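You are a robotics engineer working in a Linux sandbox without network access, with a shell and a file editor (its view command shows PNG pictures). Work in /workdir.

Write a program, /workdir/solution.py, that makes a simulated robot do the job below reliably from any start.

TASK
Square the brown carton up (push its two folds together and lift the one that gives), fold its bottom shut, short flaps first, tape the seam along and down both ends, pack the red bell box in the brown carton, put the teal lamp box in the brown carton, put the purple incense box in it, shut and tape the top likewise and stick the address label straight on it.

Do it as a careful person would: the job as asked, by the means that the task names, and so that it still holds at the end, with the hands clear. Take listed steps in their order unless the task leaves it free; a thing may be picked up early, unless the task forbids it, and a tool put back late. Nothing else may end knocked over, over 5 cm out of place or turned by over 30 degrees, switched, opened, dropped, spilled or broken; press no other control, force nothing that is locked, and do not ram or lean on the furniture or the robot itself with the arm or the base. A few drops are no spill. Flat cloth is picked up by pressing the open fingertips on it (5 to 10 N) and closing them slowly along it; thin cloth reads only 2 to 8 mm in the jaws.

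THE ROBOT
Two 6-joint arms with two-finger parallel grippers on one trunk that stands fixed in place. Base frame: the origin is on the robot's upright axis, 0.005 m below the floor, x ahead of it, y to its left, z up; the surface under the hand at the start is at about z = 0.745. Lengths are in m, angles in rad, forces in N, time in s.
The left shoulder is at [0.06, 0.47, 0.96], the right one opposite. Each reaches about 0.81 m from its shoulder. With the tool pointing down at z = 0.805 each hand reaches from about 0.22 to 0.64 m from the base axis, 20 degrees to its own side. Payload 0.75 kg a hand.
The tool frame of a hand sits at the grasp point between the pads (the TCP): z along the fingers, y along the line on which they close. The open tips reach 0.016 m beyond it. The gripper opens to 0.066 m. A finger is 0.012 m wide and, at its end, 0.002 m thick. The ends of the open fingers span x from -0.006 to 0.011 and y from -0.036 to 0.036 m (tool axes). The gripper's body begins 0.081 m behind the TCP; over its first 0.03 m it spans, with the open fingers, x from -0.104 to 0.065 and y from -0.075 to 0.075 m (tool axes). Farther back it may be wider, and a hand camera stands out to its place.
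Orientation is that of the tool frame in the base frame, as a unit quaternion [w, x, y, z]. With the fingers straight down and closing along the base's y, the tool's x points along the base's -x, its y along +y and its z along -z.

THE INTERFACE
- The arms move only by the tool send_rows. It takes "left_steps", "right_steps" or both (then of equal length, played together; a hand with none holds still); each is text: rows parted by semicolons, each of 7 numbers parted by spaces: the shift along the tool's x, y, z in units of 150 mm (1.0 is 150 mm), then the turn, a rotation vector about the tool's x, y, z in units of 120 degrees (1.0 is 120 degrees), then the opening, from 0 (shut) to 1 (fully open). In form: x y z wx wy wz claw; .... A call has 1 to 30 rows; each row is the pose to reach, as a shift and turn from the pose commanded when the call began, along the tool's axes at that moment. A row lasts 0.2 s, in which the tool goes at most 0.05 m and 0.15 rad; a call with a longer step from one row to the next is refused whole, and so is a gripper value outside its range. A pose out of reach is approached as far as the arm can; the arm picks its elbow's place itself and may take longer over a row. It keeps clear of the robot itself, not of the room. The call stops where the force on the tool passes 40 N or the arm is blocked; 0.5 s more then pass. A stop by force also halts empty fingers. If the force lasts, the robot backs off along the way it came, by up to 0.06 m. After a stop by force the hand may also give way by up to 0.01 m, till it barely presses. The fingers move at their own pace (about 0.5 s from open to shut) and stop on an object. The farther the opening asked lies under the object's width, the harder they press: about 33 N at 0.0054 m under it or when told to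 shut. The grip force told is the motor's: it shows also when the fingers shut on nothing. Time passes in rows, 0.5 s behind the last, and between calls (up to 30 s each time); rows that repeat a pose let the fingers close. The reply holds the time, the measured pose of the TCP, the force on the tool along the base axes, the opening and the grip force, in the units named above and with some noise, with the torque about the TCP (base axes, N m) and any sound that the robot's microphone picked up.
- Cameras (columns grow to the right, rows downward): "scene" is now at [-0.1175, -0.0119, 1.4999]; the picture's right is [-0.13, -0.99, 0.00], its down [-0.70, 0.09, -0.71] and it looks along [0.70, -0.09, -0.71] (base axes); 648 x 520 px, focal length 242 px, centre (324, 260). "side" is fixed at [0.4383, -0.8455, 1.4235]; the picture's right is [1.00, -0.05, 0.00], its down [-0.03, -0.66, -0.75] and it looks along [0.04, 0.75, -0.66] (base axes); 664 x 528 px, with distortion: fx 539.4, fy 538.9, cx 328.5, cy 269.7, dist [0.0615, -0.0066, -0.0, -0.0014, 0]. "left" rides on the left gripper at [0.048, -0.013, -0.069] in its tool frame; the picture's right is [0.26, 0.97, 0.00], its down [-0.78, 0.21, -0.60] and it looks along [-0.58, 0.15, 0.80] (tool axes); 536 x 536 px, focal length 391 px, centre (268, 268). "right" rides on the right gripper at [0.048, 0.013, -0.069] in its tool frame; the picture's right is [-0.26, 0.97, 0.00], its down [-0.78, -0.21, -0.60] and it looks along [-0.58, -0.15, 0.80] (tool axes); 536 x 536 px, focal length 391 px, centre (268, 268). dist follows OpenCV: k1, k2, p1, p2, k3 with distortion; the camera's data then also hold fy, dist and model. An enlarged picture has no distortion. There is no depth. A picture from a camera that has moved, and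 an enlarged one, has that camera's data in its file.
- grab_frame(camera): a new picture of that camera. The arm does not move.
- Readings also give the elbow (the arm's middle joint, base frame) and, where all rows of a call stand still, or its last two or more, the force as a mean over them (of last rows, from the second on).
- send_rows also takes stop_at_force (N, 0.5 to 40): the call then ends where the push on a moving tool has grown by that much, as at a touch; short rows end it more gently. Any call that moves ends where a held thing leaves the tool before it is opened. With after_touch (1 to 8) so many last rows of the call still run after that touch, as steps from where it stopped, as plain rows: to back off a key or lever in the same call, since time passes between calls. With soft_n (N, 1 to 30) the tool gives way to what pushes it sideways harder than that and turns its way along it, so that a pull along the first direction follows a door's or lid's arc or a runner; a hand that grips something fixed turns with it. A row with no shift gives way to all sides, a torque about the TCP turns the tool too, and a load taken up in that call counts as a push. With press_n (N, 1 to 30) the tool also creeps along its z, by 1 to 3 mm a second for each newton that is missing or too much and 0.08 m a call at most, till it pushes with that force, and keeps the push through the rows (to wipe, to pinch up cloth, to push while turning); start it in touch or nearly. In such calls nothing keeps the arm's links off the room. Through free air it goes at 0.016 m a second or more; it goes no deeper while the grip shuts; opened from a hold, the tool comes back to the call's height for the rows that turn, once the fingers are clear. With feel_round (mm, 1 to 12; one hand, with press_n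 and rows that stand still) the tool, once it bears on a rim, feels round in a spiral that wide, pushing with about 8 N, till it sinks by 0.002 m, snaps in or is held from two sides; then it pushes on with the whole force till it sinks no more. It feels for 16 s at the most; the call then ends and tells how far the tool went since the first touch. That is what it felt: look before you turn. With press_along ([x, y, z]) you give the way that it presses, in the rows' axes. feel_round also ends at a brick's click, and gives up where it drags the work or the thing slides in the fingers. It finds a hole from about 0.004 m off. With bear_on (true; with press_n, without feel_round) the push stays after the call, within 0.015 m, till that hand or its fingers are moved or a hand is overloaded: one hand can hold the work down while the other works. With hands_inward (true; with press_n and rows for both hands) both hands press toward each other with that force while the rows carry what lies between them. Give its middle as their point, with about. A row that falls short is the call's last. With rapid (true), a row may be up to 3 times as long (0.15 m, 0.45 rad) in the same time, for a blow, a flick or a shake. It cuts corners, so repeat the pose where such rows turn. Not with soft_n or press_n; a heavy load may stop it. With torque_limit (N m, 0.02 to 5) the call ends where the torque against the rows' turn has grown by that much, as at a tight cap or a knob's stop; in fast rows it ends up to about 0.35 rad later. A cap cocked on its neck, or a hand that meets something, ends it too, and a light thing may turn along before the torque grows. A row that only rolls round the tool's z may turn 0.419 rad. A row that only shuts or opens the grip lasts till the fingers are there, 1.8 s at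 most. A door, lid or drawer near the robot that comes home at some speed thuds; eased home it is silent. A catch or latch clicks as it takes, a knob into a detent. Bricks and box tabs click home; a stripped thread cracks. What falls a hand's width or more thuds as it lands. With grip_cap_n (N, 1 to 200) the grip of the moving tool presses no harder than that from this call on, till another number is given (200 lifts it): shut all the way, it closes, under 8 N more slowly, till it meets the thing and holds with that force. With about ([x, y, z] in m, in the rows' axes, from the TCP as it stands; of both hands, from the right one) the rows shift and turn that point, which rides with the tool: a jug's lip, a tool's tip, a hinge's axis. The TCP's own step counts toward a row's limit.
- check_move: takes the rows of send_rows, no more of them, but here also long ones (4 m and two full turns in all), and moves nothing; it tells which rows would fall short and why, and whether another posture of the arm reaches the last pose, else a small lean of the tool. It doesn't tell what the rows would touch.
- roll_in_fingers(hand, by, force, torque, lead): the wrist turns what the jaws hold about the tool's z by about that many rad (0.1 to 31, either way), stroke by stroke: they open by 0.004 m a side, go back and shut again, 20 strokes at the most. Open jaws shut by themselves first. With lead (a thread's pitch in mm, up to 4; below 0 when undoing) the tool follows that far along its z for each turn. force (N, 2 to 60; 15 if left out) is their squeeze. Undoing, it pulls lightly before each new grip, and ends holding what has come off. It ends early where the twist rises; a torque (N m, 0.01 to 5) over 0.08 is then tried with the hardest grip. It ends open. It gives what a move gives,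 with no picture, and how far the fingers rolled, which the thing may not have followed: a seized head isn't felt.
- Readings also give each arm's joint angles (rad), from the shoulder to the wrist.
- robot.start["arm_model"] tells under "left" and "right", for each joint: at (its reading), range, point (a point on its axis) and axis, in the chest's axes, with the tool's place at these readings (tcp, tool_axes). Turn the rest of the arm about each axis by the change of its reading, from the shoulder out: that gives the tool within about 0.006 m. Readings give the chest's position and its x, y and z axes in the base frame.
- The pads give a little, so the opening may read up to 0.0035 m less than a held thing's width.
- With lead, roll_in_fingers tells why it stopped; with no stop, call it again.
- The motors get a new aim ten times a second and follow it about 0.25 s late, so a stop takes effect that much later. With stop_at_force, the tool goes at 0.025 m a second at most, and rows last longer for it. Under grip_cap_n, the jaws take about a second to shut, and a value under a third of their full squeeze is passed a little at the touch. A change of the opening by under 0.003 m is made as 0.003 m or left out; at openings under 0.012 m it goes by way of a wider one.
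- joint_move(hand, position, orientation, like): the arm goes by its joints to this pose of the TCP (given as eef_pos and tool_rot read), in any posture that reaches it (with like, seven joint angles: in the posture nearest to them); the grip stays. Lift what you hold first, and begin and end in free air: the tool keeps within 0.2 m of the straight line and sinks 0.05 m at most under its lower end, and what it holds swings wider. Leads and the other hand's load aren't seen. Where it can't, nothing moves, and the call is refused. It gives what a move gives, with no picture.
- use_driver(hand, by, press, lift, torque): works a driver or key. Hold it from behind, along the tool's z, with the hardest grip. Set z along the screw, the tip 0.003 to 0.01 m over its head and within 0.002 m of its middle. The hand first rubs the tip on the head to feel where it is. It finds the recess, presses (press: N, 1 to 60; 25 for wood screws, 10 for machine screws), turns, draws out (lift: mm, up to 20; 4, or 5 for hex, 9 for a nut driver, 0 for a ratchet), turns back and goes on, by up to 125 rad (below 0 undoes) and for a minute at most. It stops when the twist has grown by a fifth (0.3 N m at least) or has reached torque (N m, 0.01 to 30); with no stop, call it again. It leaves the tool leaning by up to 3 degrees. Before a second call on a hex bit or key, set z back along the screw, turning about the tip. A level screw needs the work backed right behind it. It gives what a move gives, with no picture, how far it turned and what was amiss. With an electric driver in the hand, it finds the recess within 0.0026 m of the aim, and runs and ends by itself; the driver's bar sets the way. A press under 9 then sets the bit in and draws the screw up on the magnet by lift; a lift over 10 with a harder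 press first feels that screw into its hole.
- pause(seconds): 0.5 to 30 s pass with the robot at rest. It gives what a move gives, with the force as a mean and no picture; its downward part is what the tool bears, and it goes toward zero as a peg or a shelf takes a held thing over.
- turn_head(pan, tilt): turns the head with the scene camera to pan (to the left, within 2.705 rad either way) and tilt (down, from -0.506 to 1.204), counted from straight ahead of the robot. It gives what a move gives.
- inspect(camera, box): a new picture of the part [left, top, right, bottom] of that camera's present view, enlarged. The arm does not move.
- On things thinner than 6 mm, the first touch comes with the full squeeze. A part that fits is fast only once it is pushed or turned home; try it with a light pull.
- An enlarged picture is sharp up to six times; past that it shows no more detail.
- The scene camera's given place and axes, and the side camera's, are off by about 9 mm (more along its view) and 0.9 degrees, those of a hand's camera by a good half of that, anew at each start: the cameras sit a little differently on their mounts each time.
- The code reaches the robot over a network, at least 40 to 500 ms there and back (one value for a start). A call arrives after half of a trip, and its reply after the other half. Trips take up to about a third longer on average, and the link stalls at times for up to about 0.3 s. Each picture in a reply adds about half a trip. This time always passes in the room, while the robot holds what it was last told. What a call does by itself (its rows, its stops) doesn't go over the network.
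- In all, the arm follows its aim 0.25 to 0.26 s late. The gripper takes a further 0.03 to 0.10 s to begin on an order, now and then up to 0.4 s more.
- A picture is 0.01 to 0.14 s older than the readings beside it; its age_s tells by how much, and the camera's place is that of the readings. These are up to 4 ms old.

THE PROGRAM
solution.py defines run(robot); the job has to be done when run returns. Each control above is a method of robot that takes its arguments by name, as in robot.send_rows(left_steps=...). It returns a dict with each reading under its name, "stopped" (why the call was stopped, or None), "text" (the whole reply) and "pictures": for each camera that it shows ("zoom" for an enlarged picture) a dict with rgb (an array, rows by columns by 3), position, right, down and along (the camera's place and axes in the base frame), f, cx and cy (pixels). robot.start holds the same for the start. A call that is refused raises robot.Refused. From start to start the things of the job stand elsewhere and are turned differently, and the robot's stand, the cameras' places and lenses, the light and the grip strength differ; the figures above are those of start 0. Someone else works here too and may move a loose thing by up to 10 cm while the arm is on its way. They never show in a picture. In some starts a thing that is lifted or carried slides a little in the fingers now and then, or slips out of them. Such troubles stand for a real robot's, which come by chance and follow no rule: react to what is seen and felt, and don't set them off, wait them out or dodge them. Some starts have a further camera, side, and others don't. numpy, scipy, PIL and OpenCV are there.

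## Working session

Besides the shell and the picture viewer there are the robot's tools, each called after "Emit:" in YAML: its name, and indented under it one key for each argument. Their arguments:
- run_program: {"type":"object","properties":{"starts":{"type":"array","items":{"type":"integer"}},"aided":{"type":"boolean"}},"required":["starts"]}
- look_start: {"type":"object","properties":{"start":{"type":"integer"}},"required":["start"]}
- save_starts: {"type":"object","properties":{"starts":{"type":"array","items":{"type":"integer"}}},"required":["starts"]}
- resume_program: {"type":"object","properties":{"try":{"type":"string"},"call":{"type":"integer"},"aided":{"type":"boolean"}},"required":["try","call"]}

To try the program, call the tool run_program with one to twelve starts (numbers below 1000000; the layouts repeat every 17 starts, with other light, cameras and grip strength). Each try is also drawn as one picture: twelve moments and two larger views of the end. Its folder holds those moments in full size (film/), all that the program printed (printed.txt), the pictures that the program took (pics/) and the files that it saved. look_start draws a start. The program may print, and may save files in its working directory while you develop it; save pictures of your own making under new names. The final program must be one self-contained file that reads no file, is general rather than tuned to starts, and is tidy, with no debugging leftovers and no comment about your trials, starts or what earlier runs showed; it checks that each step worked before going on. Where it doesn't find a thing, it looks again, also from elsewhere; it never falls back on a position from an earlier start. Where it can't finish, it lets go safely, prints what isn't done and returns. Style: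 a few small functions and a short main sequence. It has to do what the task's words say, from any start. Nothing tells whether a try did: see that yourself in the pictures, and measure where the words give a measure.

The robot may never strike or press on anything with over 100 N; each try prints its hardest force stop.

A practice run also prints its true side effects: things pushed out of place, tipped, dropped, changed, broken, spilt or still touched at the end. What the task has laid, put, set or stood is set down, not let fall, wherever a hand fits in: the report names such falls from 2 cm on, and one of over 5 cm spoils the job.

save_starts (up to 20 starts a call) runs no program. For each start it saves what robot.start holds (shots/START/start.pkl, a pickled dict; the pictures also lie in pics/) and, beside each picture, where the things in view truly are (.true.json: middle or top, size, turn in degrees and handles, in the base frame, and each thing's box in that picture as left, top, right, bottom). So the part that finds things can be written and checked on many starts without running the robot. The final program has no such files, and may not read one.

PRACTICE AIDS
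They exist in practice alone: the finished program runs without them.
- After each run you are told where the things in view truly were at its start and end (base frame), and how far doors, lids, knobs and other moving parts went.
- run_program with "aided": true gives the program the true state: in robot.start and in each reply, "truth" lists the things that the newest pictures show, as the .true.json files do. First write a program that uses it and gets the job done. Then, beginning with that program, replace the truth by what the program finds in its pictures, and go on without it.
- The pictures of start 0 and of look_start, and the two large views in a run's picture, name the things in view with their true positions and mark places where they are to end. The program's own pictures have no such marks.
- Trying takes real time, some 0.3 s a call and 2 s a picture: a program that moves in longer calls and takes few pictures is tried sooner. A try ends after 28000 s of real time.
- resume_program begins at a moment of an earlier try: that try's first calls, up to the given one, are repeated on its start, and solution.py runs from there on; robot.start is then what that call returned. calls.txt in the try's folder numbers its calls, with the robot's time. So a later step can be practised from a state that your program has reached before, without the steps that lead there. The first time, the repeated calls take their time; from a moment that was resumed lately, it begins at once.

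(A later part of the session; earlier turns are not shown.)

View /workdir/pics/m.png

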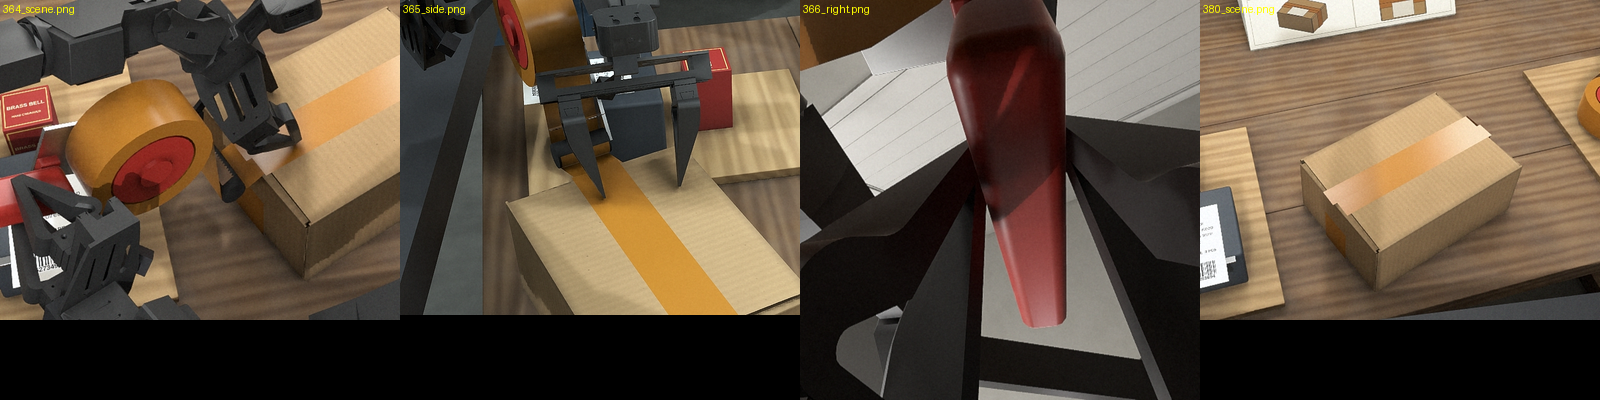

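```bash
cd /workdir; ls; ls dev
```

```text
dev
mont.py
pics
runs
shots
show.sh
solution.py
start0
__pycache__
calfit.py
calfit2.py
core.py
core_v1.py
dbg.py
diag.py
dry.py
handview.py
kin.py
kp.py
layouts.pkl
layouts.py
lib.py
ortho.py
pnp.pkl
pnp.py
servo.py
servofit.py
stages.py
```

```bash
cd /workdir; cat dev/core.py
```

```text
import copy
from functools import partial
from typing import NamedTuple

import cv2
import numpy as np
from scipy.optimize import least_squares
from scipy.spatial.transform import Rotation

X, Y, Z = np.eye(3)


class Failed(Exception):
    """A step of the job could not be done."""


# ---------------------------------------------------------------- geometry

def norm(v):
    return np.linalg.norm(v, axis=-1)


def unit(v):
    return np.asarray(v, float) / norm(v)[..., None]


def turn(vector):
    vector = np.array(vector, float)
    return Rotation.from_rotvec(vector.reshape(-1, 3)).as_matrix().reshape(*vector.shape, 3)


def rot(axis, degrees):
    return turn(unit(axis) * np.radians(degrees))


def rotvec(R):
    return Rotation.from_matrix(R).as_rotvec()


def frame(z, y):
    """Tool axes with the fingers along z that close along y."""
    z = unit(z)
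    y = unit(y - z * (y @ z))
    return np.column_stack([np.cross(y, z), y, z])


def aimed(direction, pitch):
    """Tool axes that point along a level direction, pitch degrees downward, with level jaws."""
    side = np.cross(Z, direction)
    return rot(side, pitch) @ frame(direction, side)


class Place(NamedTuple):
    """Where a thing is. For things on the table u points to the right and v away from the robot."""
    p: np.ndarray
    R: np.ndarray
    u = property(lambda self: self.R[:, 0])
    v = property(lambda self: self.R[:, 1])

    def at(self, u, v, w=0.0):
        return self.p + self.R @ [u, v, w]

    def shifted(self, u, v, w=0.0, yaw=0.0):
        return Place(self.at(u, v, w), self.R @ rot(Z, yaw))

    def block(self, low, high):
        """The obstacle that spans low to high in this place's axes."""
        return self.at(*np.add(low, high) / 2), self.R, np.subtract(high, low) / 2


def clearance(centres, radii, blocks):
    """The least gap between balls (by rows of a path) and blocks."""
    middles, axes, halves = map(np.array, zip(*blocks))
    outside = np.abs(np.einsum("nkbi,bij->nkbj", centres[:, :, None] - middles, axes)) - halves
    gaps = norm(np.maximum(outside, 0)) + np.minimum(outside.max(axis=-1), 0)
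    return (gaps - radii[:, None]).min(axis=(1, 2))


# ---------------------------------------------------------------- arms

UPPER, FORE, HAND = np.array([0.06, 0, 0.3]), 0.3, 0.1997
TOOL = np.array([[0, 0, 1], [0, 1, 0], [-1, 0, 0.0]])
LOWEST = np.array([-3.054, -1.815, 0.035, -3.054, -1.832, -3.054])
HIGHEST = np.array([3.054, 1.221, 3.106, 3.054, 2.199, 3.054])
NEAREST, FARTHEST = 0.135, 0.599
PARKED = np.array([0.2, -0.2, 1.6, 0, 1.1, 0])
JAWS = 0.066
FAST, STEADY, SLOW = 0.025, 0.012, 0.006
# A joint comes to rest off its command by its sag (linear in the levers of elbow,
# wrist, hand and camera) and by its friction, which grows with that sag.
SAG = np.array([[0, 0, 0, 0], [0.0334, -0.0033, 0.0276, -0.0035], [0, -0.0027, 0.028, -0.0077],
                [0, 0, 0.0728, 0.0118], [0, 0, 0.0233, 0.0118], [0, 0, 0, 0.025]])
BIAS = np.array([0, 0.0078, -0.0025, 0, 0, 0])
FRICTION = np.array([0.0028, 0.0107, 0.0053, 0.0032, 0.0043, 0.0038])
LOAD_FRICTION = np.array([0, 0.593, 0.384, 0, 0, 0])
STIFFNESS = np.array([170, 170, 300, 60, 150, 18.0])
# The hand as balls (x, y, z, radius) in the tool's axes: fingers, rail, cameras, wrist.
HAND_BALLS = np.array(
    [[x, side * y, z, r] for x, y, z, r in [(0.003, 0.002, 0.012, 0.005), (0.003, 0.008, -0.012, 0.012),
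                                            (-0.008, 0.016, -0.045, 0.013), (0.016, 0.016, -0.045, 0.013),
                                            (-0.008, 0.063, -0.088, 0.014), (0.013, 0.063, -0.088, 0.014),
                                            (0.003, 0.025, -0.095, 0.025)] for side in (1, -1)]
    + [[0.054, 0.015, -0.08, 0.013], [0.054, -0.015, -0.08, 0.013], [-0.08, 0, -0.105, 0.026],
       [-0.045, 0, -0.115, 0.025], [0, 0, -0.135, 0.035], [0, 0, -0.2, 0.04]])


class Way(NamedTuple):
    """A waypoint: true tool pose, opening on the way there, force to press with and metres a row."""
    p: np.ndarray
    R: np.ndarray
    grip: float
    pace: float = FAST
    push: np.ndarray = np.zeros(3)

    def moved(self, shift, pace=FAST):
        return Way(self.p + shift, self.R, self.grip, pace)


def tips(point, R, grip, pace=FAST, push=np.zeros(3), finger=0):
    """The waypoint that puts the fingertips' middle (or one finger, +1 or -1) on a point."""
    return Way(point - R @ [0.003, finger * grip * JAWS / 2, 0.016], R, grip, pace, push)


def rows_between(a, b):
    return int(np.ceil(max(norm(b.p - a.p) / b.pace, norm(rotvec(a.R.T @ b.R)) / (0.04 + 4 * b.pace), 1e-6)))


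def between(a, b, rows):
    """Places, axes and pushes from waypoint a (left out) to b."""
    share = np.arange(1, rows + 1)[:, None] / rows
    return a.p + share * (b.p - a.p), a.R @ turn(share * rotvec(a.R.T @ b.R)), a.push + share * (b.push - a.push)


class Arm:
    """One arm: its true pose, and the commands that bring it to a true pose."""

    def __init__(self, name, reply):
        self.name = name
        self.side = 1 if name == "left" else -1
        self.shoulder = np.array([0.06, 0.47 * self.side, 0.96])
        self.signs = np.array([-self.side, 1, 1, -self.side, 1, -self.side])
        self.offsets = np.zeros(6)
        self.weight, self.load = 0.0, np.zeros((0, 4))
        self.grip = min(1.0, reply[name + "_width"] / JAWS)
        self.read(reply)
        self.halt()

    def read(self, reply):
        w, x, y, z = reply[self.name + "_tool_rot"]
        self.told = Place(np.array(reply[self.name + "_eef_pos"]), Rotation.from_quat([x, y, z, w]).as_matrix())
        self.q = np.delete(reply[self.name + "_joint angles"], 2) * self.signs
        if abs(self.q[4]) > 0.1:
            self.q = self.angles(self.told.p[None], self.told.R[None], self.q)[0]
        self.width = reply[self.name + "_width"]
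        self.force = np.array(reply[self.name + "_wrist_force"])

    def halt(self):
        """After a stop the robot's own command is known only roughly."""
        self.aim, self.target, self.unsure = self.told, self.q + self.offsets, True
        self.heading, self.push = np.zeros(6), np.zeros(3)

    @property
    def pose(self):
        return Place(*self.chain(self.q + self.offsets)[:2])

    @property
    def goal(self):
        return Way(*self.chain(self.target)[:2], self.grip, FAST, self.push)

    def chain(self, q):
        """Tool place and axes, each joint's axis, the elbow and the wrist at joint angles q."""
        q = np.moveaxis(q, -1, 0)[..., None]
        waist = turn(q[0] * Z)
        elbow = self.shoulder + waist @ turn(q[1] * Y) @ UPPER
        fore = waist @ turn((q[1] + q[2] - np.pi / 2) * Y)
        wrist = elbow + FORE * fore[..., 0]
        rolled = fore @ turn(q[3] * X)
        hand = rolled @ turn(q[4] * Y) @ turn(q[5] * X)
        axes = [waist[..., 2], waist[..., 1], waist[..., 1], fore[..., 0], rolled[..., 1], hand[..., 0]]
        return wrist + HAND * hand[..., 0], hand @ TOOL, np.stack(axes, axis=-2), elbow, wrist

    def angles(self, p, R, before):
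        """The joint angles along a path of tool poses, going on from the angles before."""
        wrist = p - HAND * R[..., 2] - self.shoulder
        upper, bend = norm(UPPER), np.arctan2(UPPER[0], UPPER[2])
        far = np.clip(norm(wrist), 0.02, upper + FORE - 1e-6)
        waist = np.arctan2(wrist[:, 1], wrist[:, 0])
        lift = np.arctan2(norm(wrist[:, :2]), wrist[:, 2]) - bend
        lift -= np.arccos((upper ** 2 + far ** 2 - FORE ** 2) / (2 * upper * far))
        elbow = np.pi + bend - np.arccos((upper ** 2 + FORE ** 2 - far ** 2) / (2 * upper * FORE))
        M = turn(np.outer(np.pi / 2 - lift - elbow, Y)) @ turn(np.outer(-waist, Z)) @ R @ TOOL.T
        plain = np.arctan2(M[:, 1, 0], -M[:, 2, 0])
        roll = np.unwrap(np.r_[before[3], plain], period=np.pi)[1:]
        tilt = np.arccos(np.clip(M[:, 0, 0], -1, 1)) * np.cos(roll - plain)
        spin = np.unwrap(np.r_[before[5], np.arctan2(M[:, 0, 1], M[:, 0, 2]) + roll - plain])[1:]
        return np.column_stack([waist, lift, elbow, roll, tilt, spin])

    def room(self, p, R, q):
        """How far a path stays from the ends of the arm's reach and joints, in metres (a radian as 0.1)."""
        reach, motors = norm(p - HAND * R[..., 2] - self.shoulder), q - self.offsets
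        jerk = np.abs(np.diff(q, axis=0, prepend=q[:1])).max()
        return min(FARTHEST - reach.max(), reach.min() - NEAREST, 0.1 * (0.9 - jerk),
                   0.1 * np.minimum(motors - LOWEST, HIGHEST - motors).min() - 0.003)

    def posture(self, ways):
        """The joint angles at the first waypoint from which the arm follows them all best."""
        parts = [between(a, b, rows_between(a, b)) for a, b in zip(ways[:1] + ways, ways)]
        p, R, _ = map(np.concatenate, zip(*parts))
        paths = [self.angles(p, R, [0, 0, 0, roll, 0, 0]) for roll in (-np.pi / 2, np.pi / 2)]
        return max(paths, key=lambda q: min(self.room(p, R, q), 0.02) - 0.001 * norm(q[0] - self.target))[0]

    def balls(self, q):
        """Balls round the hand, its load and the forearm along a joint path."""
        p, R, _, elbow, wrist = self.chain(q)
        balls = np.vstack([HAND_BALLS, self.load])
        balls[:8, 1] += np.sign(balls[:8, 1]) * self.grip * JAWS / 2
        forearm = wrist[:, None] + np.linspace(0.2, 1, 5)[:, None] * (elbow - wrist)[:, None]
        return np.hstack([p[:, None] + balls[:, :3] @ R.transpose(0, 2, 1), forearm]), np.r_[balls[:, 3], [0.035] * 5]

    def commands(self, q, push):
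        """The poses to ask for so that the true joints follow q and the tool presses with push."""
        p, R, axes, elbow, wrist = self.chain(q)
        shoulder = np.broadcast_to(self.shoulder, p.shape)
        joints = np.stack([shoulder, shoulder, elbow, wrist, wrist, wrist], axis=1)
        levers = [spot[:, None] - joints for spot in (elbow, wrist, wrist + 0.1 * R[..., 2])] + [-0.1 * R[:, None, :, 0]]
        sag = sum(share * np.cross(lever, axes)[..., 2] for share, lever in zip(SAG.T, levers))
        effort = (np.cross(axes, p[:, None] - joints) * (push + self.weight * Z)[:, None]).sum(axis=-1) / STIFFNESS
        headings = []
        for change in np.diff(q, axis=0, prepend=self.target[None]):
            self.heading = np.clip(self.heading + change / 0.002, -1, 1)
            headings.append(self.heading)
        self.target, self.push = q[-1], push[-1]
        friction = np.array(headings) * (FRICTION + LOAD_FRICTION * np.abs(sag))
        asked = q - self.offsets - sag - BIAS + effort + friction
        self.asked = asked[-1]
        return list(map(Place, *self.chain(asked)[:2]))


class Body:
    """The robot with both arms. Without a robot it only rehearses and notes the room that it had."""

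    def __init__(self, robot):
        self.robot = robot
        self.left, self.right = Arm("left", robot.start), Arm("right", robot.start)
        base = Place(np.zeros(3), np.eye(3))
        self.blocks = {"platform": base.block((-0.5, -0.6, 0), (0.175, 0.6, 0.833)),
                       "mast": base.block((-0.3, -0.1, 0), (-0.06, 0.1, 1.6)),
                       "left shoulder": base.block((0, 0.41, 0), (0.12, 0.53, 0.98)),
                       "right shoulder": base.block((0, -0.53, 0), (0.12, -0.41, 0.98))}
        self.work = []
        self.room, self.heard = np.inf, ""

    def call(self, control, **arguments):
        reply = getattr(self.robot, control)(**arguments)
        self.heard += reply["text"]
        if "left_eef_pos" in reply:
            self.left.read(reply)
            self.right.read(reply)
        return reply

    def other(self, arm):
        return self.left if arm is self.right else self.right

    def rehearse(self, step, *arguments):
        """The least room, in metres, that the arms would have in a step; below zero it cannot be done."""
        double = copy.copy(self)
        double.robot, double.room, double.blocks = None, np.inf, dict(self.blocks)
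        double.left, double.right = copy.copy(self.left), copy.copy(self.right)
        try:
            step(double, *arguments)
        except Failed:
            pass
        return double.room

    def route(self, arm, last):
        """A joint path to the angles last that keeps off the things, the work and the other arm."""
        centres, radii = self.other(arm).balls(self.other(arm).target[None])
        blocks = [*self.blocks.values(), *self.work] + [(c, np.eye(3), np.full(3, r)) for c, r in zip(centres[0], radii)]
        first, chance = arm.target, np.random.default_rng(0)
        vias = first + np.sort(chance.random((1500, 2, 6)), axis=1) * (last - first)
        vias += chance.normal(size=(1500, 2, 6)) * chance.random((1500, 1, 1)) * [0.4, 0.7, 0.7, 0.2, 0.5, 0]
        vias = np.clip(vias, LOWEST + 0.2, HIGHEST - 0.2)
        plans = [np.array([first, last])] + [np.array([first, *via, last]) for via in vias]
        ends = clearance(*arm.balls(plans[0]), blocks)
        paces = np.array([0.06, 0.06, 0.07, 0.11, 0.11, 0.13])
        best, widest = None, -np.inf
        for plan in sorted(plans, key=lambda plan: norm(np.diff(plan, axis=0) / paces).sum()):
            q = np.vstack([np.linspace(a, b, int(norm((b - a) / paces)) + 2)[1:] for a, b in zip(plan, plan[1:])])
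            rows = np.arange(len(q))
            wanted = np.minimum(0.03, np.minimum(ends[0] + 0.003 * rows, ends[1] + 0.003 * rows[::-1]) - 0.002)
            spare = min((clearance(*arm.balls(q), blocks) - wanted).min(), arm.room(*arm.chain(q)[:2], q) + 0.003)
            if spare > widest:
                best, widest = q, spare
            if spare >= 0:
                break
        if widest < -0.015:
            raise Failed(f"the {arm.name} arm finds no free way")
        return best

    def enter(self, arm, ways):
        """Go through free air to the first waypoint, in a posture that suits the others too."""
        last = arm.posture(ways)
        self.open(arm, ways[0].grip)
        self.allow(arm, ways[0].p[None], ways[0].R[None], last[None])
        self.swing(arm, last)

    def park(self, arm):
        self.swing(arm, PARKED * [-arm.side, 1, 1, 1, 1, 1])

    def swing(self, arm, last):
        if self.robot:
            if arm.unsure:
                self.settle(arm, arm.q - [0, 0.04, 0, 0, 0, 0])
            q = self.route(arm, last)
            self.send({arm: arm.commands(q, np.zeros((len(q), 3)))})
            self.settle(arm, arm.asked)
        arm.target = last

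    def settle(self, arm, q):
        """Put the motors at q by a joint move, which leaves their command known."""
        p, R = arm.chain(q)[:2]
        x, y, z, w = Rotation.from_matrix(R).as_quat().tolist()
        self.call("joint_move", hand=arm.name, position=p.tolist(), orientation=[w, x, y, z],
                  like=np.insert(q * arm.signs, 2, 0).tolist())
        arm.aim, arm.target, arm.unsure = Place(p, R), arm.q + arm.offsets, False

    def allow(self, arm, p, R, q):
        room = arm.room(p, R, q)
        if not self.robot:
            self.room = room = min(self.room, room, clearance(*arm.balls(q), self.blocks.values()).min())
        if room < -0.003:
            raise Failed(f"the {arm.name} hand cannot reach its work")

    def move(self, ways):
        """Lead the arms together through their lists of waypoints; the jaws change while they stand."""
        parts, last = {arm: [] for arm in ways}, {arm: arm.goal for arm in ways}
        for ends in zip(*ways.values()):
            ends = dict(zip(ways, ends))
            for arm, end in ends.items():
                if end.grip != arm.grip:
                    self.follow(parts)
                    self.open(arm, end.grip)
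            rows = max(rows_between(last[arm], ends[arm]) for arm in ways)
            for arm in ways:
                parts[arm].append(between(last[arm], ends[arm], rows))
            last = ends
        self.follow(parts)

    def go(self, arm, *ways):
        self.move({arm: ways})

    def follow(self, parts):
        commands = {}
        for arm in filter(parts.get, parts):
            p, R, push = map(np.concatenate, zip(*parts[arm]))
            q = arm.angles(p, R, arm.target)
            self.allow(arm, p, R, q)
            commands[arm], parts[arm] = arm.commands(q, push), []
        if commands:
            self.send(commands)

    def open(self, arm, grip):
        if grip != arm.grip:
            arm.grip = grip
            self.send({arm: [arm.aim]})

    def wait(self, seconds):
        if self.robot:
            self.call("pause", seconds=seconds)

    def send(self, commands, **options):
        """Send the arms' commanded poses, in rows and calls no longer than the robot takes."""
        if not self.robot:
            return
        rows, last = [], [Way(*arm.aim, 0) for arm in commands]
        for poses in zip(*commands.values()):
            ends = [Way(*pose, 0) for pose in poses]
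            n = 1 + int(max(max(norm(b.p - a.p) / 0.048, norm(rotvec(a.R.T @ b.R)) / 0.147) for a, b in zip(last, ends)))
            rows += zip(*[map(Place, *between(a, b, n)[:2]) for a, b in zip(last, ends)])
            last = ends
        for first in range(0, len(rows), 30):
            for arm, poses in zip(commands, zip(*rows[first:first + 30])):
                numbers = [np.r_[(p - arm.aim.p) @ arm.aim.R / 0.15, np.degrees(rotvec(arm.aim.R.T @ R)) / 120, arm.grip]
                           for p, R in poses]
                options[arm.name + "_steps"] = ";".join(" ".join(f"{x:.5f}" for x in row) for row in numbers)
                arm.aim = poses[-1]
            if self.call("send_rows", **options)["stopped"]:
                for arm in commands:
                    arm.halt()
                if len(rows) > 1:
                    raise Failed("a hand was stopped on its way")
```

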